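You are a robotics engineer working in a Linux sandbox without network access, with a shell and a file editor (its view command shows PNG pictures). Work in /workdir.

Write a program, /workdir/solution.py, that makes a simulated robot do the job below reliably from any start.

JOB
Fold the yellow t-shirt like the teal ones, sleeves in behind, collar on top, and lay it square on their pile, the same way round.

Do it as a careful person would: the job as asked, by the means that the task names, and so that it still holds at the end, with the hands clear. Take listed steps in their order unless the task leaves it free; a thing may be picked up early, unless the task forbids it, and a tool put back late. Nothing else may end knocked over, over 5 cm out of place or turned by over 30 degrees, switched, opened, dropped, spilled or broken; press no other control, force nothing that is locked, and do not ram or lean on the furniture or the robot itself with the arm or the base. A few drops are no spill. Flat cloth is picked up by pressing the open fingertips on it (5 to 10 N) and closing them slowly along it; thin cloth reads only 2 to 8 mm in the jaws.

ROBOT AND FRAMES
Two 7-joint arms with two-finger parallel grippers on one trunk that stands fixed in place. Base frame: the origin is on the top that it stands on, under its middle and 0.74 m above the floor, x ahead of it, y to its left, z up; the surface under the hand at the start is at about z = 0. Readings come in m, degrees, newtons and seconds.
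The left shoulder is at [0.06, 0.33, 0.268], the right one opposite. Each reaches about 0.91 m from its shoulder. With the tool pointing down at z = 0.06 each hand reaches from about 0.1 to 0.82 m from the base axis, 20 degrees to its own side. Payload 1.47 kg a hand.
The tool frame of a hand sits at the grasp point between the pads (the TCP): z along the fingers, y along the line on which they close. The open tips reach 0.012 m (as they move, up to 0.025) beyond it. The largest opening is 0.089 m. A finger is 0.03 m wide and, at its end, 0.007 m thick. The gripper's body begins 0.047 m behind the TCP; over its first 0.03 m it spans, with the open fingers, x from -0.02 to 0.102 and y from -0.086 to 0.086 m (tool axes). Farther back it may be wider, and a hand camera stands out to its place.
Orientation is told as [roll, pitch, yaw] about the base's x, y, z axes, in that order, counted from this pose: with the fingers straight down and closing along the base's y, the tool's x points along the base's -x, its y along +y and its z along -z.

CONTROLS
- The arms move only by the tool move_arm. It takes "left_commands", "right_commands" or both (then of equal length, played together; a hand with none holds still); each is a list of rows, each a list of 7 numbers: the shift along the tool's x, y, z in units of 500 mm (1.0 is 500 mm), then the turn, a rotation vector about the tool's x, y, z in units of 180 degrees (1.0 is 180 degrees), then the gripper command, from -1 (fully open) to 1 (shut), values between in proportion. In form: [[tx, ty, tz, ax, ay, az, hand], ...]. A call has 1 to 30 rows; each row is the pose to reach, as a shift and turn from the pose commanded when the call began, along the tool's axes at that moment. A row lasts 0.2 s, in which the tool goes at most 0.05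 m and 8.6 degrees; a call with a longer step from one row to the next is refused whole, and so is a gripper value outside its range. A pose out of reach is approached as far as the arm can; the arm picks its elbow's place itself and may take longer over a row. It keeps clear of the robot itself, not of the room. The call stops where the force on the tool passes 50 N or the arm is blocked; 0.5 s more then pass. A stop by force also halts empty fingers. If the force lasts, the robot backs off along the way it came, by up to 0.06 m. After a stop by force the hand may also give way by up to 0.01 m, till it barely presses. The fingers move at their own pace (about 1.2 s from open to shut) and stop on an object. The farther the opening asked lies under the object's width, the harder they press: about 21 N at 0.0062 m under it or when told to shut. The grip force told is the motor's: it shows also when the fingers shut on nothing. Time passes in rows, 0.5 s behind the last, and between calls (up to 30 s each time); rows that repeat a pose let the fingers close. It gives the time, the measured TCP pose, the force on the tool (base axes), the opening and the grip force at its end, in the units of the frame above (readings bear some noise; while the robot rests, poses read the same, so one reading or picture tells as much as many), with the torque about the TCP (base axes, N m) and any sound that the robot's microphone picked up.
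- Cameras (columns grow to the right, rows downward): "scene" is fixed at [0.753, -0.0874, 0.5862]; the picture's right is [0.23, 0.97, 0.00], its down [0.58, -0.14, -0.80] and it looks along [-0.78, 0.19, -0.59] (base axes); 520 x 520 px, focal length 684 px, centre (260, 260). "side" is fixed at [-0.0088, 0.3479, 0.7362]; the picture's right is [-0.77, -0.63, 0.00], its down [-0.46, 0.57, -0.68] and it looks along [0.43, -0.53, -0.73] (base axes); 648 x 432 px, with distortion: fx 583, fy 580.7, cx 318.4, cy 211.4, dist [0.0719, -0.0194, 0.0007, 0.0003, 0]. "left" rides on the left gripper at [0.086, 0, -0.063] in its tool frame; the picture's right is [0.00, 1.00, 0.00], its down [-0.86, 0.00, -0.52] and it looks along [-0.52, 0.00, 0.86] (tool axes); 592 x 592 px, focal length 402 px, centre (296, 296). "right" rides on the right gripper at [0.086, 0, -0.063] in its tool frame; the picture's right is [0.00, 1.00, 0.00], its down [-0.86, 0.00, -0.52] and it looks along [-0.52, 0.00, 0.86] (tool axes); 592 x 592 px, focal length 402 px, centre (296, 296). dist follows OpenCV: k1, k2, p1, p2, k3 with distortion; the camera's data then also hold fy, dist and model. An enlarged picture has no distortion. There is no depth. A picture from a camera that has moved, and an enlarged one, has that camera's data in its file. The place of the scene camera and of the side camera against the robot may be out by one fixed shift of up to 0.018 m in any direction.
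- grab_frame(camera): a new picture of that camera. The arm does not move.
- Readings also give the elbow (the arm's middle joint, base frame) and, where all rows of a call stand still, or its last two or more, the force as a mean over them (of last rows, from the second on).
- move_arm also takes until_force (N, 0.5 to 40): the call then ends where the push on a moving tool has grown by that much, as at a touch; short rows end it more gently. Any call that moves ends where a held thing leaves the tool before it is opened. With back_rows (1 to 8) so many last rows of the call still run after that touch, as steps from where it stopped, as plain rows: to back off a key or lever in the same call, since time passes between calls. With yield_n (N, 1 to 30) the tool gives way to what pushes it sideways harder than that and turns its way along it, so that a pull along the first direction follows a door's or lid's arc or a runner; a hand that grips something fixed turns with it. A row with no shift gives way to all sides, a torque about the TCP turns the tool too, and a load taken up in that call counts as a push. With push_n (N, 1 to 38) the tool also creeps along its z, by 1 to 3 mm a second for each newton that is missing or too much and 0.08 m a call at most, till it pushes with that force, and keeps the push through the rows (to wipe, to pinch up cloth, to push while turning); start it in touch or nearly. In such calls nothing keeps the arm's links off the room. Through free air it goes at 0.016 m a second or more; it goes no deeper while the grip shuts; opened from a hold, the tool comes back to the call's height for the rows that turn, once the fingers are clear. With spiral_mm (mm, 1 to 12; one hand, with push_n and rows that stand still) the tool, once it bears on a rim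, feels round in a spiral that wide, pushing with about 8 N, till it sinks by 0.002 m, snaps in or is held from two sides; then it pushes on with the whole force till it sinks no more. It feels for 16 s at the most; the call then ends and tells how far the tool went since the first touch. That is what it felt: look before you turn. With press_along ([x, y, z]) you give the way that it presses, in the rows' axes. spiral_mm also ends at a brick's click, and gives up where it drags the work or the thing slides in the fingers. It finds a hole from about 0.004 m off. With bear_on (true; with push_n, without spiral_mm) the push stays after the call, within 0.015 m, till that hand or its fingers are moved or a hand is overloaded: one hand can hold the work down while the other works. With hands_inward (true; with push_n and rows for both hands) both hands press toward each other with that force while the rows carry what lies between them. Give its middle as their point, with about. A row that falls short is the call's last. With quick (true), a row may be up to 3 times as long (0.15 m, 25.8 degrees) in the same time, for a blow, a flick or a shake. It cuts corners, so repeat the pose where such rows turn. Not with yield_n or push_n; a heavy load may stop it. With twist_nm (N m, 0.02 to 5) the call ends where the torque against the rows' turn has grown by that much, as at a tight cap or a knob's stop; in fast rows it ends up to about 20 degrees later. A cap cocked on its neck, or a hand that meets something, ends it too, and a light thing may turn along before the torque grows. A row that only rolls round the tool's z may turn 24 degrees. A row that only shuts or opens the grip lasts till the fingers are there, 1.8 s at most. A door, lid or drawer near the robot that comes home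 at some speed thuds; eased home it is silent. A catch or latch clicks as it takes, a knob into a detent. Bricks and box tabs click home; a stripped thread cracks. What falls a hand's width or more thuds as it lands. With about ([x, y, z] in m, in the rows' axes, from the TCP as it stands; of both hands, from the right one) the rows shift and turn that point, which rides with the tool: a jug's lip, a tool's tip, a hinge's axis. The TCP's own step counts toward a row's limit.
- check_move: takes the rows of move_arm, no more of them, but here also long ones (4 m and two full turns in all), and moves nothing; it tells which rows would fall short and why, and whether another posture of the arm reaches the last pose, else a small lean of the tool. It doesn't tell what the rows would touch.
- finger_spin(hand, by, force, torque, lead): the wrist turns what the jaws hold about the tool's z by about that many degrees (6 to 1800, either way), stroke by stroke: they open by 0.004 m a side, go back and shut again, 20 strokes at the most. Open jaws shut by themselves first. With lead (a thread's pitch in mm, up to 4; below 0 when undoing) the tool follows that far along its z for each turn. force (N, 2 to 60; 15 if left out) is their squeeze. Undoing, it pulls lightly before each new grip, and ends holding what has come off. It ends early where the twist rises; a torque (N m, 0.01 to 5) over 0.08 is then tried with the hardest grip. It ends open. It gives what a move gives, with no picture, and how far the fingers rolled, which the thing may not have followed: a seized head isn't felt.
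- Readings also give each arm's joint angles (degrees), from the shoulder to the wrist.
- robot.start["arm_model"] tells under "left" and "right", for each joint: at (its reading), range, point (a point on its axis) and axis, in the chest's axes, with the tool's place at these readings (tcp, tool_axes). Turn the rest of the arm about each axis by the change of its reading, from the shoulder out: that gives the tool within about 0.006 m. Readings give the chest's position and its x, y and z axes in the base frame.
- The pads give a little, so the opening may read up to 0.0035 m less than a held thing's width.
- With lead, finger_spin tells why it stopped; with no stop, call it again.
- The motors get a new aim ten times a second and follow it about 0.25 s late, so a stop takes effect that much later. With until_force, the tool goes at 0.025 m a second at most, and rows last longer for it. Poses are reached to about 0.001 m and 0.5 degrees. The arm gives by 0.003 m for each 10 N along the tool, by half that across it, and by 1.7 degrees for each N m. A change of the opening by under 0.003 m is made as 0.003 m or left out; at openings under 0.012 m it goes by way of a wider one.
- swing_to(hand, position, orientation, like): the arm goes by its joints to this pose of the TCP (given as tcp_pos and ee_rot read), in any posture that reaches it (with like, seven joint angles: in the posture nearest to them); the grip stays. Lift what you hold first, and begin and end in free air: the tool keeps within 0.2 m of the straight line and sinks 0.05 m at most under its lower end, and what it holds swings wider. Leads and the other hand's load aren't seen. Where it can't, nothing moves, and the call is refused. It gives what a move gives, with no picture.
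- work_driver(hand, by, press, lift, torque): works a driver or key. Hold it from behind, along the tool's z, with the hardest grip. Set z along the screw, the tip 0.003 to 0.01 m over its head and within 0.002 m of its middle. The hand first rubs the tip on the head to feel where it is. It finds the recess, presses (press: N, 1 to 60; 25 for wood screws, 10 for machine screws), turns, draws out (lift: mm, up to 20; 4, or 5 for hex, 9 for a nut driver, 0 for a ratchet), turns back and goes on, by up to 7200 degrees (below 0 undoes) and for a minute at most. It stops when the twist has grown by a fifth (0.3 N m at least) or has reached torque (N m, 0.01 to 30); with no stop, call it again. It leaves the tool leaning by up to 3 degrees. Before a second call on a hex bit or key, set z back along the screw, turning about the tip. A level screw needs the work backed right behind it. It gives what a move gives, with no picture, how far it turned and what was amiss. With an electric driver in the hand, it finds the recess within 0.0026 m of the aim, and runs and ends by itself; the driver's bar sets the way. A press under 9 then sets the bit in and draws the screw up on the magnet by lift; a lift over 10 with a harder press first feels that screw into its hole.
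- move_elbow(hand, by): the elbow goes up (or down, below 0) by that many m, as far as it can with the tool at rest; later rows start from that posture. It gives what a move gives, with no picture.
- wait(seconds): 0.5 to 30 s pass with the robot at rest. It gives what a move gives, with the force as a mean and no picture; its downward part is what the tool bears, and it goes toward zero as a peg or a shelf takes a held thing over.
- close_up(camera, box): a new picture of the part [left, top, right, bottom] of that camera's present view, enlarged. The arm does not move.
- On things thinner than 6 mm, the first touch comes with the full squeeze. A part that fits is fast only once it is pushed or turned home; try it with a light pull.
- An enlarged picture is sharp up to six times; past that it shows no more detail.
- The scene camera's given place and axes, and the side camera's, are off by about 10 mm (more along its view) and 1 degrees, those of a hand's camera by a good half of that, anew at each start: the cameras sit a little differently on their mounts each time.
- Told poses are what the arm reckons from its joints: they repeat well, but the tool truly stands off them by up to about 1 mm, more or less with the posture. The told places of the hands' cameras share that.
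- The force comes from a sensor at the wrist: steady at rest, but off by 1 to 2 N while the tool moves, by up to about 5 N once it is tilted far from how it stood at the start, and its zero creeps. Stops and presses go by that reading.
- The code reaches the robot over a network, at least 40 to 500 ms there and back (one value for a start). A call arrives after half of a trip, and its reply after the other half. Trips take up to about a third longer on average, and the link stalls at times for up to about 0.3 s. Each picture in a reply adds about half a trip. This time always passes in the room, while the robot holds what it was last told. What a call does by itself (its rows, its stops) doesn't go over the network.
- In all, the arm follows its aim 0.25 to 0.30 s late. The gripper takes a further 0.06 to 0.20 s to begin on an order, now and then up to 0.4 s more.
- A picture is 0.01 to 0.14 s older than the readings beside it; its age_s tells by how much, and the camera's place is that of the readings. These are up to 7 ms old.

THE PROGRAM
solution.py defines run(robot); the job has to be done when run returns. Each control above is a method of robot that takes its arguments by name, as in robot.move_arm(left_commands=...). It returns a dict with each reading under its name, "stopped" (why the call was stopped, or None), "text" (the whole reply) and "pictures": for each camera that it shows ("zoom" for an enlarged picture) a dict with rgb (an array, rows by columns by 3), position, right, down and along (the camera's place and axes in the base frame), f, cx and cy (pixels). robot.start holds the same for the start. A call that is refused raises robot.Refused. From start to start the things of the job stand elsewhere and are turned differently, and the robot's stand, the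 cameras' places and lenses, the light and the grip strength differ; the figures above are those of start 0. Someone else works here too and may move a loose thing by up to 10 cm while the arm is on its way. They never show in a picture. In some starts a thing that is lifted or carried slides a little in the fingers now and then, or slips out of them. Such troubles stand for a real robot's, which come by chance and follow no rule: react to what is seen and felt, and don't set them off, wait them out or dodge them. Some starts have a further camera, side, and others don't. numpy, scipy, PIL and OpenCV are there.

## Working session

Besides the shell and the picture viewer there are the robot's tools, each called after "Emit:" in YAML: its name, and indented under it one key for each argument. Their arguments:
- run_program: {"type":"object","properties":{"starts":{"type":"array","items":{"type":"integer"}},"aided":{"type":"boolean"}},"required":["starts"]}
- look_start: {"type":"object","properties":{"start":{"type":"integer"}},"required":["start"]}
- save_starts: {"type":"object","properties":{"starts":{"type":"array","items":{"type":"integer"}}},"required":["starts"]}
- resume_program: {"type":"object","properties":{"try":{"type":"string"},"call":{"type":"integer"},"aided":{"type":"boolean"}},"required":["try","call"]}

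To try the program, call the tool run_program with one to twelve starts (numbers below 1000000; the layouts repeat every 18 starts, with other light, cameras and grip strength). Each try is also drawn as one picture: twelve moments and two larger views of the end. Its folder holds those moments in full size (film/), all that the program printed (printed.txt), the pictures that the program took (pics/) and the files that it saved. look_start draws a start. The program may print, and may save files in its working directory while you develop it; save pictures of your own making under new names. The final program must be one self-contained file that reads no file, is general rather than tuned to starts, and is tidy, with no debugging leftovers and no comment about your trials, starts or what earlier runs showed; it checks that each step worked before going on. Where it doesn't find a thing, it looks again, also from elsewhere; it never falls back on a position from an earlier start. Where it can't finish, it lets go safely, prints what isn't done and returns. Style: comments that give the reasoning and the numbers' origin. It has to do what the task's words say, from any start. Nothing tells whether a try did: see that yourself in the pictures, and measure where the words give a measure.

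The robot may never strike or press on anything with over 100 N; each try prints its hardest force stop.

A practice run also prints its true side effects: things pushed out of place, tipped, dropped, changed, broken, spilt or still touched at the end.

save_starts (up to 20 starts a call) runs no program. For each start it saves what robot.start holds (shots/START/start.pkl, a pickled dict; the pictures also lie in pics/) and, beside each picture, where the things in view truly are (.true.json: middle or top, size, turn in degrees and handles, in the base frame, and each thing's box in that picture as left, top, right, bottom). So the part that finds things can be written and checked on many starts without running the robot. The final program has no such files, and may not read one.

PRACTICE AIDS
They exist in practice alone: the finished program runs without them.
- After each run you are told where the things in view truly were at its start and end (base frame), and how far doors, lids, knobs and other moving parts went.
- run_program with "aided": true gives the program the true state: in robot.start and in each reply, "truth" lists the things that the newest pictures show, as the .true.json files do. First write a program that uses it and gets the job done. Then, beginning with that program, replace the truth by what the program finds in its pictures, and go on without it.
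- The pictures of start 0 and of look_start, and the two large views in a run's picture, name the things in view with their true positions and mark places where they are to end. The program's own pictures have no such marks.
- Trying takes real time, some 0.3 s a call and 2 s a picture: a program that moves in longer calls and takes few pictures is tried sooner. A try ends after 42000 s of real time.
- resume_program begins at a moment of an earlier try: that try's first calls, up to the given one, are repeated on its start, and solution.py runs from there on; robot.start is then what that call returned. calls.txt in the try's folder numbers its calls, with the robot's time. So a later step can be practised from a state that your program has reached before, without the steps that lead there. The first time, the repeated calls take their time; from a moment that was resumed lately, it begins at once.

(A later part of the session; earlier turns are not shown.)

```bash
cd /workdir; ls; wc sol.py; sed -n 1,330p sol.py
```

```text
dev
last.py
mo.py
montage.py
pics
runs
shots
side.py
sol.py
solution.py
stages.py
start0
summ.sh
view
  903  6056 48258 sol.py
"""Folds the spread yellow t-shirt and lays it on the pile of teal ones.

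The shirt lies on its front, collar toward the robot. Both hands fold each side with its sleeve
onto the back, and then the hem up over the sleeves. The right hand lifts this packet by the last
fold, turns it half round and lays it down on its other face, so that the collar comes on top.
All places and sizes are measured with the right hand's camera, and measured anew after each step.

Lengths are in metres, angles in degrees, forces in newtons.
"""
from collections import namedtuple
from contextlib import suppress

import cv2
import numpy as np
from scipy.optimize import least_squares
from scipy.spatial import cKDTree
from scipy.spatial.transform import Rotation

# The robot's given figures.
HANDS = {"left": 1, "right": -1}            # the side of y on which each arm stands
SHOULDER = np.array([0.06, -0.33])          # the right one, seen from above
FINGERS_DOWN = np.diag([-1.0, 1.0, -1.0])   # the tool's axes at roll = pitch = yaw = 0
WIDE = 0.089                                # the largest opening
CAMERA = np.array([0.086, 0.0, -0.063])     # a hand's camera in its tool's frame
CAMERA_TILT = 31.0                          # of its view against the fingers: asin(0.52)

UP = np.array([0.0, 0.0, 1.0])
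AJAR = 0.03         # an opening that frees the cloth without spreading it
TRIES = 3           # for each step
TOLERANCE = 0.025   # the job's limit on the folded size and on the edges

# The heights over their support at which outlines are seen: half the cloth's thickness there.
FLAT, STRIP, PACKET = 0.003, 0.005, 0.012
# The inner fingertip is set this far in from the packet's fold. That takes in the sleeves' lower
# ends, which tie the sides together so that they don't droop, and leaves the hem free.
PACKET_BITE = 0.05
# Views from these places together cover the table within the arms' reach.
LOOKOUTS = [(0.35, -0.15), (0.35, 0.1), (0.3, -0.55), (0.48, -0.35)]

Pose = namedtuple("Pose", "tip axes opening")           # tip: the point between the fingertips
Seen = namedtuple("Seen", "picture points clear")       # clear: which points are the cloth's own edge


class Trouble(Exception):
    """A step did not work."""


class Slipped(Trouble):
    """The cloth has left the fingers."""


# ---------------------------------------------------------------- geometry

def attitude(yaw, pitch=0.0, roll=0.0):
    """The tool's axes for angles as the robot tells them."""
    return Rotation.from_euler("xyz", [roll, pitch, yaw], degrees=True).as_matrix() @ FINGERS_DOWN


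def turn(axis, degrees):
    return Rotation.from_rotvec(np.radians(degrees) * axis).as_matrix()


def wrapped(angle, highest=180.0):
    """The same direction, as an angle in the full turn that ends at highest."""
    return highest - (highest - angle) % 360


def heading(yaw):
    """The yaw within the right wrist's range, which runs from about 40 down to -320."""
    return wrapped(yaw, 40.0)


def tip_reach(opening):
    """How far the tips stand out beyond the TCP: they swing on an arc, from 0.012 open to 0.025 shut."""
    return np.interp(opening, [0.02, 0.035, 0.05, 0.07, WIDE], [0.025, 0.0243, 0.0228, 0.0185, 0.012])


class Frame:
    """Axes of a shirt on the table: u away from the collar, v to the left of u."""

    def __init__(self, origin, yaw):
        self.origin, self.yaw = np.asarray(origin, float)[:2], wrapped(yaw)
        c, s = np.cos(np.radians(yaw)), np.sin(np.radians(yaw))
        self.u, self.v = np.array([c, s, 0.0]), np.array([-s, c, 0.0])
        self.axes = np.array([[c, s], [-s, c]])

    def local(self, points):
        return (points - self.origin) @ self.axes.T

    def world(self, points):
        return points @ self.axes + self.origin

    def at(self, u, v, z=0.0):
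        return np.array([*self.world(np.array([u, v])), z])

    def moved(self, u, v, yaw=0.0):
        return Frame(self.at(u, v), self.yaw + yaw)


def crossings(outline, axis, value):
    """The lowest and highest place at which the closed outline crosses the line axis = value."""
    a, b = outline, np.roll(outline, -1, axis=0)
    hit = (a[:, axis] <= value) != (b[:, axis] <= value)
    if not hit.any():
        raise Trouble("the cloth has not the shape that it should have")
    a, b = a[hit], b[hit]
    across = a[:, 1 - axis] + (value - a[:, axis]) / (b - a)[:, axis] * (b - a)[:, 1 - axis]
    return np.array([across.min(), across.max()])


def edges(outline, axis, low, high):
    """Fifteen places along the axis, and the outline's two edges at each."""
    places = np.linspace(low, high, 15)
    return places, np.array([crossings(outline, axis, place) for place in places])


def centred(frame, points, low, high):
    """The frame, shifted and turned onto the outline's middle line between u = low and high."""
    for _ in range(2):
        places, sides = edges(frame.local(points), 0, low, high)
        slope, offset = np.polyfit(places, sides.mean(axis=1), 1)
        frame = frame.moved(0.0, offset, np.degrees(np.arctan(slope)))
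    return frame


def hollows(outline):
    """The deepest point of each hollow of the outline, the deepest hollow first."""
    hull = np.sort(cv2.convexHull(np.round(outline * 1e4).astype(np.int32), returnPoints=False)[:, 0])
    found = []
    for i, j in zip(hull, [*hull[1:], hull[0] + len(outline)]):
        arc = outline[np.arange(i, j + 1) % len(outline)]
        chord = arc[-1] - arc[0]
        depths = np.abs((arc - arc[0]) @ [chord[1], -chord[0]]) / max(np.linalg.norm(chord), 1e-9)
        found.append((depths.max(), arc[depths.argmax()]))
    return [point for _, point in sorted(found, key=lambda hollow: -hollow[0])]


def depth(points, outline):
    """How far inside the closed outline each point lies; below zero outside."""
    polygon = outline[::3].astype(np.float32)
    return np.array([cv2.pointPolygonTest(polygon, (float(x), float(y)), True) for x, y in points])


def gaps(points, outline):
    """Signed distances from the outline that vary smoothly close to it, as a fit needs them."""
    along = np.roll(outline, -3, axis=0) - np.roll(outline, 3, axis=0)
    normal = along[:, ::-1] * [1, -1] / np.maximum(np.linalg.norm(along, axis=1, keepdims=True), 1e-9)
    distance, i = cKDTree(outline).query(points)
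    signed = np.sum((points - outline[i]) * normal[i], axis=1)
    return np.where(distance < 0.003, signed, np.sign(signed) * distance)


def roughness(misfits):
    """The mean gap, with no stray piece of edge counting for more than 2 cm."""
    return np.minimum(np.abs(misfits), 0.02).mean()


def refit(frame, misfit):
    """The frame in which the gaps misfit(frame) are least: close to the given one or, where that
    fits badly, anywhere that a thing moved by 10 cm may have come to."""
    def settle(start):
        def placed(x):
            return start.moved(x[0], x[1], 300 * x[2])  # 300 degrees a metre: a lever of 0.19 m
        x = np.zeros(3)
        for scale in (0.02, 0.003):
            x = least_squares(lambda x: misfit(placed(x)), x, loss="cauchy", f_scale=scale,
                              x_scale=0.01, max_nfev=25).x
        return placed(x)

    def cost(candidate):
        return roughness(misfit(candidate))

    best = settle(frame)
    if cost(best) > 0.003:
        shifts = np.linspace(-0.12, 0.12, 9)
        guesses = [frame.moved(u, v, yaw) for u in shifts for v in shifts for yaw in range(-30, 31, 10)]
        best = min([best, *map(settle, sorted(guesses, key=cost)[:5])], key=cost)
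    return best


class FlatShirt:
    """The pose and measures of the spread shirt; the frame's origin is the middle of the neckline."""

    def __init__(self, points):
        # The two deepest hollows are the armpits, which lie nearer to the neck than to the hem.
        a, b = hollows(points)[:2]
        frame = Frame((a + b) / 2, np.degrees(np.arctan2(b[0] - a[0], a[1] - b[1])))
        neck, hem = crossings(frame.local(points), 1, 0.0)
        if -neck > hem:
            frame, hem = frame.moved(0.0, 0.0, 180), -neck
        frame = centred(frame, points, 0.04, hem - 0.03)
        neck, hem = crossings(frame.local(points), 1, 0.0)
        self.frame = frame.moved(neck, 0.0)
        self.length = hem - neck
        shape = self.frame.local(points)
        self.collar = -shape[:, 0].min()    # how far the collar's ends stand out beyond the neckline
        self.lopsided = np.percentile(np.abs(gaps(shape * [1, -1], shape)), 95)


class Folded:
    """The pose and size of a folded shirt; the frame's origin is its middle."""

    def __init__(self, points, yaw=None):
        """yaw: roughly how it is turned, where that is known."""
        middle, size, angle = cv2.minAreaRect(points.astype(np.float32))
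        reach = 0.35 * min(size)    # the edges are straight this far from the middle

        def fitness(frame):
            if yaw is not None:
                return -abs(wrapped(frame.yaw - yaw))
            # The collar is at the end that the neckline hollows out, and rather on the long axis.
            shape = frame.local(points)
            end = edges(shape, 1, -reach, reach)[1][:, 0]
            neckline = end[6:9].mean() - (end[:4].min() + end[-4:].min()) / 2
            return neckline + 0.1 * (np.ptp(shape[:, 0]) - np.ptp(shape[:, 1]))

        frame = max((Frame(middle, angle + 90 * k) for k in range(4)), key=fitness)
        frame = centred(frame, points, -reach, reach)
        along = frame.local(points)[:, 0]
        self.frame = frame.moved((along.min() + along.max()) / 2, 0.0)
        self.shape = self.frame.local(points)
        self.length, self.width = np.ptp(self.shape, axis=0)
        self.filled = cv2.contourArea(self.shape.astype(np.float32)) / (self.length * self.width)

    def outline(self):
        return self.frame.world(self.shape)

    def resembles(self, other, tolerance):
        """Whether it has the other's size and is square; round corners and the neckline cost a tenth."""
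        return max(abs(self.length - other.length), abs(self.width - other.width)) < tolerance and self.filled > 0.78

    def offset(self, other):
        """How far the worst of its four edges lies from that of the other."""
        if abs(wrapped(self.frame.yaw - other.frame.yaw)) > 45:
            return np.inf
        shape = other.frame.local(self.outline())
        return np.abs([shape.min(axis=0) - other.shape.min(axis=0), shape.max(axis=0) - other.shape.max(axis=0)]).max()


# ---------------------------------------------------------------- moving

class Arms:
    """Moves the hands through poses of their fingertips."""

    def __init__(self, robot):
        self.robot, self.state = robot, robot.start
        self.asked = {hand: WIDE for hand in HANDS}

    def opening(self, hand):
        return self.state[hand + "_opening"]

    def yaw(self, hand):
        return self.state[hand + "_ee_rot"][2]

    def tool(self, hand):
        roll, pitch, yaw = self.state[hand + "_ee_rot"]
        return np.array(self.state[hand + "_tcp_pos"]), attitude(yaw, pitch, roll)

    def pose(self, hand):
        tcp, axes = self.tool(hand)
        return Pose(tcp + axes[:, 2] * tip_reach(self.asked[hand]), axes, self.asked[hand])

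    def rows(self, hand, poses):
        """The rows of move_arm that lead through the poses."""
        tcp, axes = self.tool(hand)
        # Rows count from the commanded pose, and a pressing arm has given way by 0.3 mm a newton.
        push = -axes[:, 2] @ self.state[hand + "_ft_force"]
        if push > 3:
            tcp = tcp + axes[:, 2] * push * 0.0003
        rows = []
        for tip, goal, opening in poses:
            shift = axes.T @ (tip - goal[:, 2] * tip_reach(opening) - tcp)
            spin = Rotation.from_matrix(axes.T @ goal).as_rotvec()
            rows.append([*(shift / 0.5).tolist(), *(spin / np.pi).tolist(), float(1 - 2 * opening / WIDE)])
        return rows

    def play(self, poses, **options):
        """Go through the poses (hand -> list), one row for each, and check that the hands got there."""
        count = len(next(iter(poses.values())))
        for first in range(0, count, 30):
            part = {hand: sequence[first:first + 30] for hand, sequence in poses.items()}
            commands = {hand + "_commands": self.rows(hand, part[hand]) for hand in part}
            self.state = self.robot.move_arm(**commands, **options)
            self.asked.update({hand: part[hand][-1].opening for hand in part})
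            stopped = self.state["stopped"]
            if stopped and "until_force" in options:
                return
            if stopped and "left the tool" in stopped:
                raise Slipped("the cloth slipped out of the fingers")
            if stopped:
                raise Trouble(f"an arm was stopped ({stopped})")
            for hand in part:
                # A press creeps along the tool by itself, so that its end isn't known beforehand.
                if "push_n" not in options and np.linalg.norm(self.pose(hand).tip - part[hand][-1].tip) > 0.02:
                    raise Trouble(f"the {hand} hand could not reach its place")

    def lines(self, ways, step):
        """Poses along straight lines through the waypoints (hand -> list), the hands in step."""
        now = {hand: self.pose(hand) for hand in ways}
        poses = {hand: [] for hand in ways}
        for leg in zip(*ways.values()):
            goals = dict(zip(ways, leg))
            spins = {hand: Rotation.from_matrix(now[hand].axes.T @ goals[hand].axes).as_rotvec() for hand in ways}
            count = 1
            for hand in ways:
                a, b, angle = now[hand], goals[hand], np.linalg.norm(spins[hand])
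                # The limits hold for the TCP, which lies up to 0.025 m behind the tips.
                travel = np.linalg.norm(b.tip - a.tip) + 0.025 * angle
                travel += abs(tip_reach(b.opening) - tip_reach(a.opening))
                count = max(count, int(np.ceil(travel / step)), int(np.ceil(np.degrees(angle) / 8.3)))
            for hand in ways:
                a, b = now[hand], goals[hand]
                poses[hand] += [Pose(a.tip + f * (b.tip - a.tip),
                                     a.axes @ Rotation.from_rotvec(f * spins[hand]).as_matrix(),
                                     a.opening + f * (b.opening - a.opening))
                                for f in np.arange(1, count + 1) / count]
            now = goals
        return poses

    def move(self, step=0.047, **ways):
        """Go through the waypoints in rows a little under the limits of 0.05 m and 8.6 degrees."""
        self.play(self.lines(ways, step))

    def swing(self, hand, pose):
        """Go by the joints, into the posture with the elbow straight over the line from shoulder to wrist.

        That posture leaves the most room for the straight moves that follow."""
        tcp = pose.tip - pose.axes[:, 2] * tip_reach(self.asked[hand])
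        roll, pitch, yaw = Rotation.from_matrix(pose.axes @ FINGERS_DOWN).as_euler("xyz", degrees=True).tolist()
        side = HANDS[hand]
```

```bash
cd /workdir; sed -n 330,800p sol.py
```

```text
        side = HANDS[hand]
        wrist = tcp - pose.axes[:, 2] * 0.2
        inward = float(np.degrees(np.arctan2(-side * wrist[1] - SHOULDER[1], wrist[0] - SHOULDER[0])))
        like = [inward, -15, 0, 120, 0, 75, inward - heading(-side * yaw) - 180]
        self.state = self.robot.swing_to(hand=hand, position=tcp.tolist(), orientation=[roll, pitch, yaw], like=like)
        if self.state["stopped"]:
            raise Trouble(f"an arm was stopped ({self.state['stopped']})")

    def touch(self, hand, lowest, force):
        """Lower the hand until it bears on something with that force; gives the fingertips' height."""
        pose = self.pose(hand)
        self.play(self.lines({hand: [pose._replace(tip=np.array([*pose.tip[:2], lowest]))]}, 0.005), until_force=force)
        return self.pose(hand).tip[2]

    def pinch(self, bites, force, least):
        """Gather cloth between the fingers; tells whether every hand holds at least that thickness.

        bites: hand -> (pose of the open fingertips on the cloth, direction toward the cloth's edge).
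        The inner finger stays where it presses while the outer one sweeps the edge toward it, so
        that the rest of the shirt isn't dragged along."""
        self.move(0.015, **{hand: [pose._replace(tip=pose.tip + UP * 0.002)] for hand, (pose, _) in bites.items()})
        poses = {}
        for hand, (pose, out) in bites.items():
            tcp, axes = self.tool(hand)
            # Three rows build up the press, six close slowly, and two wait for the lagging fingers.
            openings = [pose.opening] * 3 + [*np.linspace(pose.opening, 0, 7)[1:], 0.0, 0.0]
            poses[hand] = [Pose(tcp - out * (pose.opening - max(o, 0.004)) / 2 + axes[:, 2] * tip_reach(o), axes, o)
                           for o in openings]
        with suppress(Slipped):
            self.play(poses, push_n=force)
            return all(self.opening(hand) > least for hand in bites)
        return False

    def arch(self, ends, count):
        """Carry the cloth over to the ends (hand -> pose); after a slip go back instead, and tell False.

        The way is a fifth flatter than the half circle on which the flap would swing, so that it
        stays slack and doesn't pull at the part that lies still."""
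        poses = {}
        for hand, end in ends.items():
            tip, axes, _ = self.pose(hand)
            spin = Rotation.from_matrix(axes.T @ end.axes).as_rotvec()
            rise = 0.8 * np.linalg.norm((end.tip - tip)[:2]) / 2
            poses[hand] = [Pose(tip + (end.tip - tip) * (1 - np.cos(np.pi * f)) / 2 + UP * rise * np.sin(np.pi * f),
                                axes @ Rotation.from_rotvec(f * spin).as_matrix(), 0.0)
                           for f in np.arange(1, count + 1) / count]
        try:
            self.play(poses)
            return True
        except Slipped:
            away = sum(np.linalg.norm([pose.tip - self.pose(hand).tip for pose in poses[hand]], axis=1) for hand in ends)
            with suppress(Slipped):
                self.move(**{hand: poses[hand][np.argmin(away)::-1] for hand in ends})
            return False

    def let_go(self, strokes, rise=0.08):
        """Open, stroke along the vector (hand -> vector) to wipe the cloth off the fingers, and rise."""
        ways = {}
        for hand, stroke in strokes.items():
            tip, axes, _ = self.pose(hand)
            places = [tip + stroke * f for f in (0, 0, 0, 1 / 3, 2 / 3, 1)] + [tip + stroke + UP * rise]
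            ways[hand] = [Pose(place, axes, AJAR) for place in places]
        self.move(0.035, **ways)

    def withdraw(self):
        """Set down whatever is held, and lift both hands well over the table and the pile."""
        for hand in HANDS:
            with suppress(Trouble, self.robot.Refused):
                if self.asked[hand] == 0 and self.pose(hand).tip[2] > 0.03:
                    self.touch(hand, 0.03, 3)
        for hand in HANDS:
            with suppress(Trouble, self.robot.Refused):
                self.let_go({hand: np.zeros(3)}, max(0.2 - self.pose(hand).tip[2], 0.0))


# ---------------------------------------------------------------- seeing

class Eye:
    """The right hand's camera."""

    def __init__(self, arms):
        self.arms = arms
        self.error = np.zeros(6)    # its shift and turn on the mount, in its own axes

    def picture(self):
        picture = self.arms.robot.grab_frame(camera="right")["pictures"]["right"]
        return dict(picture, opening=self.arms.opening("right"))

    @staticmethod
    def pose_over(place, height, yaw, pitch):
        """The pose that brings the camera over the place; at a pitch of CAMERA_TILT it looks straight
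        down, and with less the place shows higher in the picture, away from the fingers."""
        axes = attitude(yaw, pitch)
        tcp = np.array([place[0], place[1], height]) - axes @ CAMERA
        # The hand keeps its distance from the trunk, and the arm reaches no farther left this high up.
        tcp[:2] = max(tcp[0], 0.17), min(tcp[1], 0.11)
        return Pose(tcp + axes[:, 2] * tip_reach(WIDE), axes, WIDE)

    def to_table(self, picture, pixels, z, error=None):
        """Where the pixels' rays meet the level z."""
        error = self.error if error is None else error
        axes = np.array([picture["right"], picture["down"], picture["along"]]).T
        place = picture["position"] + axes @ error[:3]
        rays = np.column_stack([(pixels + 0.5 - [picture["cx"], picture["cy"]]) / picture["f"], np.ones(len(pixels))])
        rays = rays @ (axes @ Rotation.from_rotvec(error[3:]).as_matrix()).T
        return (place + rays * (z - place[2]) / np.minimum(rays[:, 2:], -0.05))[:, :2]

    @staticmethod
    def hidden(picture):
        """The pixels at the picture's rim and on the fingers, where cloth may go on unseen."""
        s, c = np.sin(np.radians(CAMERA_TILT)), np.cos(np.radians(CAMERA_TILT))
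        axes = np.array([[0, 1, 0], [-c, 0, -s], [-s, 0, c]])
        half, end = picture["opening"] / 2, tip_reach(picture["opening"]) + 0.005
        mask = np.zeros(picture["rgb"].shape[:2], np.uint8)
        # Each finger (0.03 m wide, 0.007 m thick at its end), with 0.007 m round it for the mount's play.
        for side in (1, -1):
            box = np.array([[x, side * (half + y), z] for x in (-0.022, 0.022)
                            for y, z in ((-0.007, end), (0.014, end), (-0.007, -0.05), (0.04, -0.05))])
            seen = (box - CAMERA) @ axes.T
            pixels = seen[:, :2] / seen[:, 2:] * picture["f"] + [picture["cx"], picture["cy"]]
            cv2.fillConvexPoly(mask, cv2.convexHull(pixels.astype(np.int32)), 1)
        # Within that, the black fingers are what is far darker than the table and the cloth.
        value = cv2.blur(picture["rgb"].max(axis=2), (3, 3))
        mask &= cv2.dilate((value < 0.4 * np.percentile(value, 75)).astype(np.uint8), np.ones((11, 11), np.uint8))
        mask[:3] = mask[-3:] = mask[:, :3] = mask[:, -3:] = 1
        return mask.astype(bool)

    @staticmethod
    def coloured(picture, colour):
        """The pixels of that colour, told by shares of the brightness, which shadow and exposure leave alone."""
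        r, g, b = cv2.GaussianBlur(picture["rgb"].astype(np.float32), (0, 0), 0.8).transpose(2, 0, 1)
        total = r + g + b + 20      # the 20 keeps the grain in black parts from counting
        yellow, teal = (r - b) / total, (g - r) / total
        # The grey table shows the colour cast. The cloth's shares lie 0.30 and 0.19 over the table's;
        # the limits are a little over half of that, as the cloth also tints the table beside it.
        table = (np.abs(yellow) < 0.13) & (np.abs(teal) < 0.08) & (total > 150)
        if colour == "yellow":
            mask = (yellow > np.median(np.append(yellow[table], 0)) + 0.17) & (g > 0.5 * r)
        else:
            mask = (teal > np.median(np.append(teal[table], 0)) + 0.1) & (g > 0.9 * b)
        return cv2.morphologyEx(mask.astype(np.uint8), cv2.MORPH_OPEN, np.ones((3, 3), np.uint8))

    def rims(self, picture, colour, hidden):
        """The rims of that colour's patches on the table, largest first, each as (pixels, which are not hidden)."""
        found = []
        for rim in cv2.findContours(self.coloured(picture, colour), cv2.RETR_EXTERNAL, cv2.CHAIN_APPROX_NONE)[0]:
            rim = rim[:, 0]
            points = self.to_table(picture, rim, 0.0)
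            area, (x, y) = cv2.contourArea(points.astype(np.float32)), points.mean(axis=0)
            # Specks under 10 square cm, and things behind the robot or out of its reach, aren't shirts.
            if area > 0.001 and 0.05 < x < 0.75 and -0.75 < y < 0.45:
                smooth = sum(np.roll(rim, k, axis=0) for k in range(-2, 3)) / 5
                found.append((area, smooth, ~hidden[rim[:, 1], rim[:, 0]]))
        return [patch[1:] for patch in sorted(found, key=lambda patch: -patch[0])]

    def outline(self, picture, colour, z):
        """The largest patch of that colour, or None."""
        for pixels, clear in self.rims(picture, colour, self.hidden(picture)):
            return Seen(picture, self.to_table(picture, pixels, z), clear)
        return None

    def pile_edge(self, picture, z):
        """The points of the pile's edge that show beside the yellow shirt."""
        covered = cv2.dilate(self.coloured(picture, "yellow"), np.ones((15, 15), np.uint8)).astype(bool)
        pieces = [pixels[clear] for pixels, clear in self.rims(picture, "teal", self.hidden(picture) | covered)]
        return self.to_table(picture, np.vstack([np.zeros((0, 2)), *pieces]), z)

    def mismatch(self, outline, level, thickness):
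        """The share of the view round the fingers that contradicts this outline of the yellow shirt."""
        picture = self.picture()
        rows, columns = np.mgrid[0:picture["rgb"].shape[0]:8, 0:picture["rgb"].shape[1]:8].reshape(2, -1)
        foot, top = (self.to_table(picture, np.column_stack([columns, rows]), z) for z in (level, level + thickness))
        near = np.linalg.norm(foot - self.arms.pose("right").tip[:2], axis=1) < 0.11
        near &= ~self.hidden(picture)[rows, columns]
        yellow = self.coloured(picture, "yellow")[rows, columns][near] > 0
        # Only rays that pass 8 mm inside or outside the edge, over the cloth's whole height, can tell.
        depths = np.array([depth(foot[near], outline), depth(top[near], outline)])
        return np.mean(np.where(yellow, depths.max(axis=0) < -0.008, depths.min(axis=0) > 0.008))

    def calibrate(self, whole, others):
        """Find how the camera sits on its mount: so that all its views of the flat shirt agree.

        whole shows the whole shirt. Gives the gap that four fifths of the others' edges stay under."""
        rim = self.rims(whole, "yellow", self.hidden(whole))[0][0]
        parts = [(picture, pixels[clear][::5]) for picture in others
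                 for pixels, clear in self.rims(picture, "yellow", self.hidden(picture))[:1]]
        if len(parts) < 2:
            return np.inf
        spread = np.array([0.006] * 3 + [0.01] * 3)     # the mount's stated play, in metres and radians
        blur = 0.002                                    # of an edge: between one and two pixels

        def misfit(x):
            points = np.vstack([self.to_table(picture, pixels, FLAT, x * spread) for picture, pixels in parts])
            return np.concatenate([gaps(points, self.to_table(whole, rim, FLAT, x * spread)) / blur, x])

        x = np.zeros(6)
        for scale in (5.0, 1.0):
            x = least_squares(misfit, x, loss="soft_l1", f_scale=scale, max_nfev=15).x
        self.error = x * spread
        return np.percentile(np.abs(misfit(x)[:-6]), 80) * blur


# ---------------------------------------------------------------- the job

class Job:
    # Here the left hand is out of the views and high over anything on the table. At a yaw of 180
    # the hands' cameras point away from the robot and from each other.
    ASIDE = Pose(np.array([0.38, 0.34, 0.2]), attitude(180), AJAR)

    def __init__(self, robot):
        self.arms = Arms(robot)
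        self.eye = Eye(self.arms)
        self.pile = self.pile_top = self.pile_picture = None
        self.shirt = None                   # as it lay spread
        self.frame = self.points = None     # the shirt's axes and outline when last seen

    # ---- looking

    def go_over(self, place, height, yaw, pitch, via=None):
        """Bring the camera over the place, and the left hand out of the way."""
        ways = {"left": [self.ASIDE], "right": [self.eye.pose_over(place, height, yaw, pitch)]}
        self.arms.move(**{hand: ([via[hand]] if via else []) + way for hand, way in ways.items()})

    def find(self, colour, z):
        """The whole outline of the shirt of that colour: from where the hand is, or else from elsewhere."""
        lookouts = list(LOOKOUTS)
        for attempt in range(len(LOOKOUTS) + 2 * TRIES):
            seen = self.eye.outline(self.eye.picture(), colour, z)
            if seen and seen.clear.mean() > 0.99:
                return seen
            if seen:
                # Its middle lies from what shows toward where it is cut off.
                place = 0.7 * seen.points.mean(axis=0) + 0.3 * seen.points[~seen.clear].mean(axis=0)
            elif lookouts:
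                place = lookouts.pop(0)
            else:
                break
            # From high up, and turned by turns so that the fingers hide other parts.
            with suppress(self.arms.robot.Refused):
                self.arms.swing("right", self.eye.pose_over(place, 0.53, (-90, -180)[attempt % 2], 22))
        raise Trouble(f"the {colour} shirt could not be seen whole from anywhere")

    def track(self, unchanged, z):
        """Look at the shirt, and carry its axes along by the part of the outline that wasn't folded."""
        shape = self.frame.local(self.points)
        shape = shape[unchanged(*shape.T)][::4]
        for _ in range(TRIES):
            points = self.find("yellow", z).points
            frame = refit(self.frame, lambda frame: gaps(frame.world(shape), points))
            if roughness(gaps(frame.world(shape), points)) < 0.008:
                self.frame, self.points = frame, points
                return
            self.go_over(points.mean(axis=0), 0.5, -135, 20)
        raise Trouble("the shirt has been pulled out of shape")

    def follow_pile(self, picture):
        """Take over the pile's new place if it was moved; tells whether it was seen where it was thought."""
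        edge = self.eye.pile_edge(picture, self.pile_top - 0.01)[::3]
        if len(edge) < 40:      # under 10 cm of edge can't fix a place
            return False

        def misfit(frame):
            return gaps(frame.local(edge), self.pile.shape)

        if roughness(misfit(self.pile.frame)) < 0.0055:
            return True
        frame = refit(self.pile.frame, misfit)
        if roughness(misfit(frame)) < 0.004:
            self.pile.frame = frame
        return False

    def still_there(self, outline, level, thickness):
        """Whether the cloth under the right hand lies as last seen; a shift of 1.5 cm spoils 4 % of the view."""
        return self.eye.mismatch(outline, level, thickness) < 0.04

    def find_pile(self):
        """Find the pile, feel how high it is, and take a close picture of it."""
        arms = self.arms
        arms.swing("left", self.ASIDE)
        arms.swing("right", self.eye.pose_over((0.36, -0.38), 0.48, -70, 22))
        for _ in range(TRIES):
            middle = self.find("teal", 0.03).points.mean(axis=0)
            spot = middle + [0.03, 0.0]     # away from the raised collar
            arms.move(right=[Pose(np.array([*spot, z]), attitude(-70), AJAR) for z in (0.16, 0.1)])
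            self.pile_top = arms.touch("right", 0.004, 2)
            self.go_over(middle, self.pile_top + 0.3, -60, 25)
            # The rounded rim of the top shirt is widest about 1 cm under its face.
            seen = self.find("teal", self.pile_top - 0.01)
            if self.pile_top > 0.01 and depth([spot], seen.points)[0] > 0.02:
                self.pile_picture = seen.picture
                return
        raise Trouble("the height of the pile could not be felt")

    def measure(self):
        """Calibrate the camera on the flat shirt, then measure the shirt and the pile."""
        eye = self.eye
        middle = np.array([0.3, 0.0])
        for _ in range(TRIES):
            # Turning the camera shows up its sideways errors; moving it shows up its height.
            pictures = []
            for y, height, yaw, pitch in ((-0.03, 0.38, -30, 25), (-0.16, 0.52, -90, 31), (0.06, 0.48, -90, 25)):
                self.go_over((middle[0] + 0.04, min(middle[1], 0.0) + y), height, yaw, pitch)
                pictures.append(eye.picture())
            seen = eye.outline(pictures[-1], "yellow", FLAT)
            self.go_over((seen.points.mean(axis=0) if seen else middle) + [0.04, 0.0], 0.52, -180, 20)
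            seen = self.find("yellow", FLAT)
            middle = seen.points.mean(axis=0)
            # Views that can't be brought to agree within 2 mm mean that the shirt was moved meanwhile.
            if eye.calibrate(seen.picture, pictures) > 0.002:
                eye.error = np.zeros(6)
                continue
            self.points = eye.outline(seen.picture, "yellow", FLAT).points
            self.shirt = FlatShirt(self.points)
            self.frame = self.shirt.frame
            if self.shirt.lopsided < 0.015:
                self.pile = Folded(eye.outline(self.pile_picture, "teal", self.pile_top - 0.01).points)
                return
        raise Trouble("the shirt does not show as lying spread and still")

    # ---- folding

    def turn_over(self, approach, bites, ends, strokes, attempt, count):
        """Pinch the cloth and carry it over to the ends. If it has moved or isn't held, leave it lying."""
        arms = self.arms
        # The right hand goes first, as it stands over the shirt after looking.
        for hand in ("right", "left"):
            arms.swing(hand, approach[hand])
        arms.move(**{hand: [pose._replace(tip=pose.tip + UP * 0.03)] for hand, (pose, _) in bites.items()})
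        if not self.still_there(self.points, 0.0, 0.015):
            return
        # The press is the middle of the 5 to 10 N that cloth needs, later its upper end; cloth reads 2 mm or more.
        if arms.pinch(bites, 9 if attempt else 7, 0.0015) and arms.arch(ends, count):
            arms.let_go({hand: strokes[hand] for hand in bites})
        else:
            arms.let_go({hand: out * 0.02 + UP * 0.003 for hand, (_, out) in bites.items()})

    def fold_side(self, side):
        """Fold whatever lies beyond the crease on that side (1 is left) onto the back.

        The arm of that side takes the hem's corner and the other one the sleeve, so they never cross."""
        crease = self.pile.width / 2
        for attempt in range(TRIES + 1):
            frame, length = self.frame, self.shirt.length
            outline = frame.local(self.points)
            axes, out = attitude(frame.yaw + 180), side * frame.v
            approach, bites, ends = {}, {}, {}
            for hand, own in HANDS.items():
                at_hem = own == side
                part = outline[(outline[:, 0] > 0.55 * length) == at_hem]
                # A finger's half width and a little more in from the hem's corner, or down from the sleeve's.
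                if at_hem:
                    u = part[np.argmax(side * part[:, 1] + 0.5 * part[:, 0]), 0] - 0.02
                else:
                    u = part[np.argmax(side * part[:, 1]), 0] + 0.017
                    # The gripper's body stands out 0.075 m beyond the cuff, and has to miss the other
                    # arm's foot, which is as much in radius; so the bite may have to move down the cuff.
                    foot = frame.local(SHOULDER * [1, -side]) * [1, side]
                    while np.hypot(*([u - 0.02, (side * crossings(outline, 0, u)).max() + 0.075] - foot)) < 0.072:
                        u += 0.005
                beyond = (side * crossings(outline, 0, u)).max() - crease
                # The inner finger stands 3 cm in on the cloth, the outer one just beside its edge.
                v = crease + beyond - min(0.03 if at_hem else 0.033, beyond / 2)
                # The sleeve's hand comes from nearer the middle, as it has to reach round the trunk.
                near = frame.at(u, side * v, 0.11) if at_hem else frame.at(u + 0.06, side * crease, 0.13)
                approach[hand] = Pose(near, axes, 0.043)
                if beyond > 0.018:
                    bites[hand] = (Pose(frame.at(u, side * v, FLAT) + out * 0.043 / 2, axes, 0.043), out)
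                    # The end mirrors the bite about the crease, on top of the layers that lie there.
                    # A sleeve hangs longer from the fingers, so it is given 16 mm more slack.
                    slack = 0.0 if at_hem else 0.016
                    z = 0.018 if side < 0 and not at_hem else 0.014
                    ends[hand] = Pose(frame.at(u, side * (2 * crease - v + slack), z), axes, 0.0)
            if not bites:
                return
            if attempt == TRIES:
                raise Trouble("the side stays sticking out")
            # Stroking on inward turns the pinched edge over and lays it flat.
            self.turn_over(approach, bites, ends, dict.fromkeys(HANDS, -out * 0.03 + UP * 0.003), attempt, 12)
            via = {hand: Pose(frame.at(length - 0.035 if own == side else 0.13, own * 0.14, 0.12), axes, AJAR)
                   for hand, own in HANDS.items()}
            self.go_over(frame.at(0.6 * length, 0.0), 0.47, frame.yaw - 180, 20, via)
            self.track(lambda u, v: side * v < 0.04, STRIP)

    def fold_hem(self):
        """Fold the lower half up over the sleeves, so that the packet is as long as the pile."""
        fold = self.pile.length - self.shirt.collar
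        # The fingers stay upright, so the last 5.5 cm of cloth double back under them in a Z,
        # which falls open when the packet hangs. Twice that length is missing from the way.
        doubled = 0.055
        self.frame = centred(self.frame, self.points, 0.04, self.shirt.length - 0.04)
        for attempt in range(TRIES + 1):
            frame = self.frame
            outline, upright = frame.local(self.points), attitude(frame.yaw + 180)
            approach, bites, ends = {}, {}, {}
            for hand, side in HANDS.items():
                out = side * frame.v
                u = crossings(outline, 1, side * 0.06)[1] - 0.02
                v = (side * crossings(outline, 0, u)).max() - 0.025
                # The grippers are wider than the strip, so they lean apart; at the end they also
                # lean away from the robot, as the elbows bend no further.
                axes = turn(frame.u, -side * 8) @ upright
                approach[hand] = Pose(frame.at(u, side * 0.12, 0.1), axes, 0.04)
                if u > fold + 1.5 * doubled:
                    bites[hand] = (Pose(frame.at(u, side * v, 2 * FLAT) + out * 0.04 / 2, axes, 0.04), out)
                    # The hem comes to rest on the sleeves, which lie nearly 3 cm high.
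                    ends[hand] = Pose(frame.at(2 * (fold + doubled) - u, side * (v + 0.002), 0.028),
                                      turn(frame.v, 15) @ turn(frame.u, -side * 14) @ upright, 0.0)
            if not bites:
                return
            if attempt == TRIES:
                raise Trouble("the hem stays lying out")
            self.turn_over(approach, bites, ends, dict.fromkeys(HANDS, UP * 0.006), attempt, 14)
            via = {hand: Pose(frame.at(0.16, side * 0.13, 0.15), upright, AJAR) for hand, side in HANDS.items()}
            self.go_over(frame.at(0.12, 0.0), 0.34, frame.yaw - 90, 20, via)
            self.track(lambda u, v: u < fold - 0.04, PACKET)

    # ---- stacking

    def bring(self, pose, yaw, step):
        """Take the right hand to the pose, which has that yaw, turning the way that the wrist allows."""
        now, start = self.arms.pose("right"), heading(self.arms.yaw("right"))
        way = [pose]
        if abs(heading(yaw) - start) > 120:
            # Halfway it keeps 0.3 m ahead of the shoulder, where the arm has room to turn.
            middle = (now.tip + pose.tip) / 2
            middle[0], middle[2] = max(middle[0], SHOULDER[0] + 0.3), max(now.tip[2], pose.tip[2])
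            way.insert(0, Pose(middle, attitude((heading(yaw) + start) / 2), pose.opening))
        self.arms.move(step, right=way)

    def pick(self, packet, level, collar_up):
        """Lift the packet by the middle of its fold; gives how far it hangs down, or None if it isn't held.

        It is always taken so that its hem side comes to face along the tool's -y."""
        arms = self.arms
        places, ends = edges(packet.shape, 1, -0.055, 0.055)
        slope, fold = np.polyfit(places, ends[:, 1], 1)
        middle = edges(packet.shape, 0, fold - 0.06, fold - 0.02)[1].mean()
        frame = packet.frame.moved(fold + slope * middle, middle, -np.degrees(np.arctan(slope)) / 2)
        yaw = frame.yaw - (270 if collar_up else 90)
        # On the table the hand leans outward, so that the outer finger gets under the fold and the
        # layers are gripped flat. On the pile it stays upright, or it would catch a teal shirt.
        lean, opening = 0 if level else 25, PACKET_BITE + 0.017
        bite = Pose(frame.at(opening / 2 - PACKET_BITE, 0.0, level + PACKET + 0.0002 * lean),
                    turn(frame.v, lean) @ attitude(yaw), opening)
        self.bring(bite._replace(tip=bite.tip + UP * 0.045), yaw, 0.047)
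        if not self.still_there(packet.outline(), level, 0.03):
            return None
        # All layers together read well over 3 mm; less is only the top one, which would pull out.
        if not arms.pinch({"right": (bite, frame.u)}, 9, 0.003):
            arms.let_go({"right": UP * 0.003})
            return None
        hang = fold - packet.shape[:, 0].min() - PACKET_BITE
        # Rising on an arc round the collar's end stands the packet up without dragging it.
        way = [frame.at(-0.05, 0.0, level + 0.08), frame.at(-0.1, 0.0, level + 0.16),
               frame.at(-0.1, 0.0, self.pile_top + hang + 0.05)]
        arms.move(0.03, right=[Pose(place, attitude(yaw), 0.0) for place in way])
        return hang

    def carry(self, hang):
        """Bring the hanging packet over the pile, hem side outward, and make sure of the pile's place."""
        for u, v in ((-0.04, 0.0), (0.05, 0.0), (-0.04, 0.08), (0.05, -0.08), (-0.04, 0.0)):
            frame = self.pile.frame
            yaw = frame.yaw - 270
            self.bring(Pose(frame.at(u, v, self.pile_top + hang + 0.05), attitude(yaw), 0.0), yaw, 0.03)
            if self.follow_pile(self.eye.picture()):
                return
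        raise Trouble("the pile could not be found again")

    def lay(self, hang):
        """Set the collar's end down on the pile's, and swing the fold over it down to the far edge."""
        arms, frame, top = self.arms, self.pile.frame, self.pile_top
```

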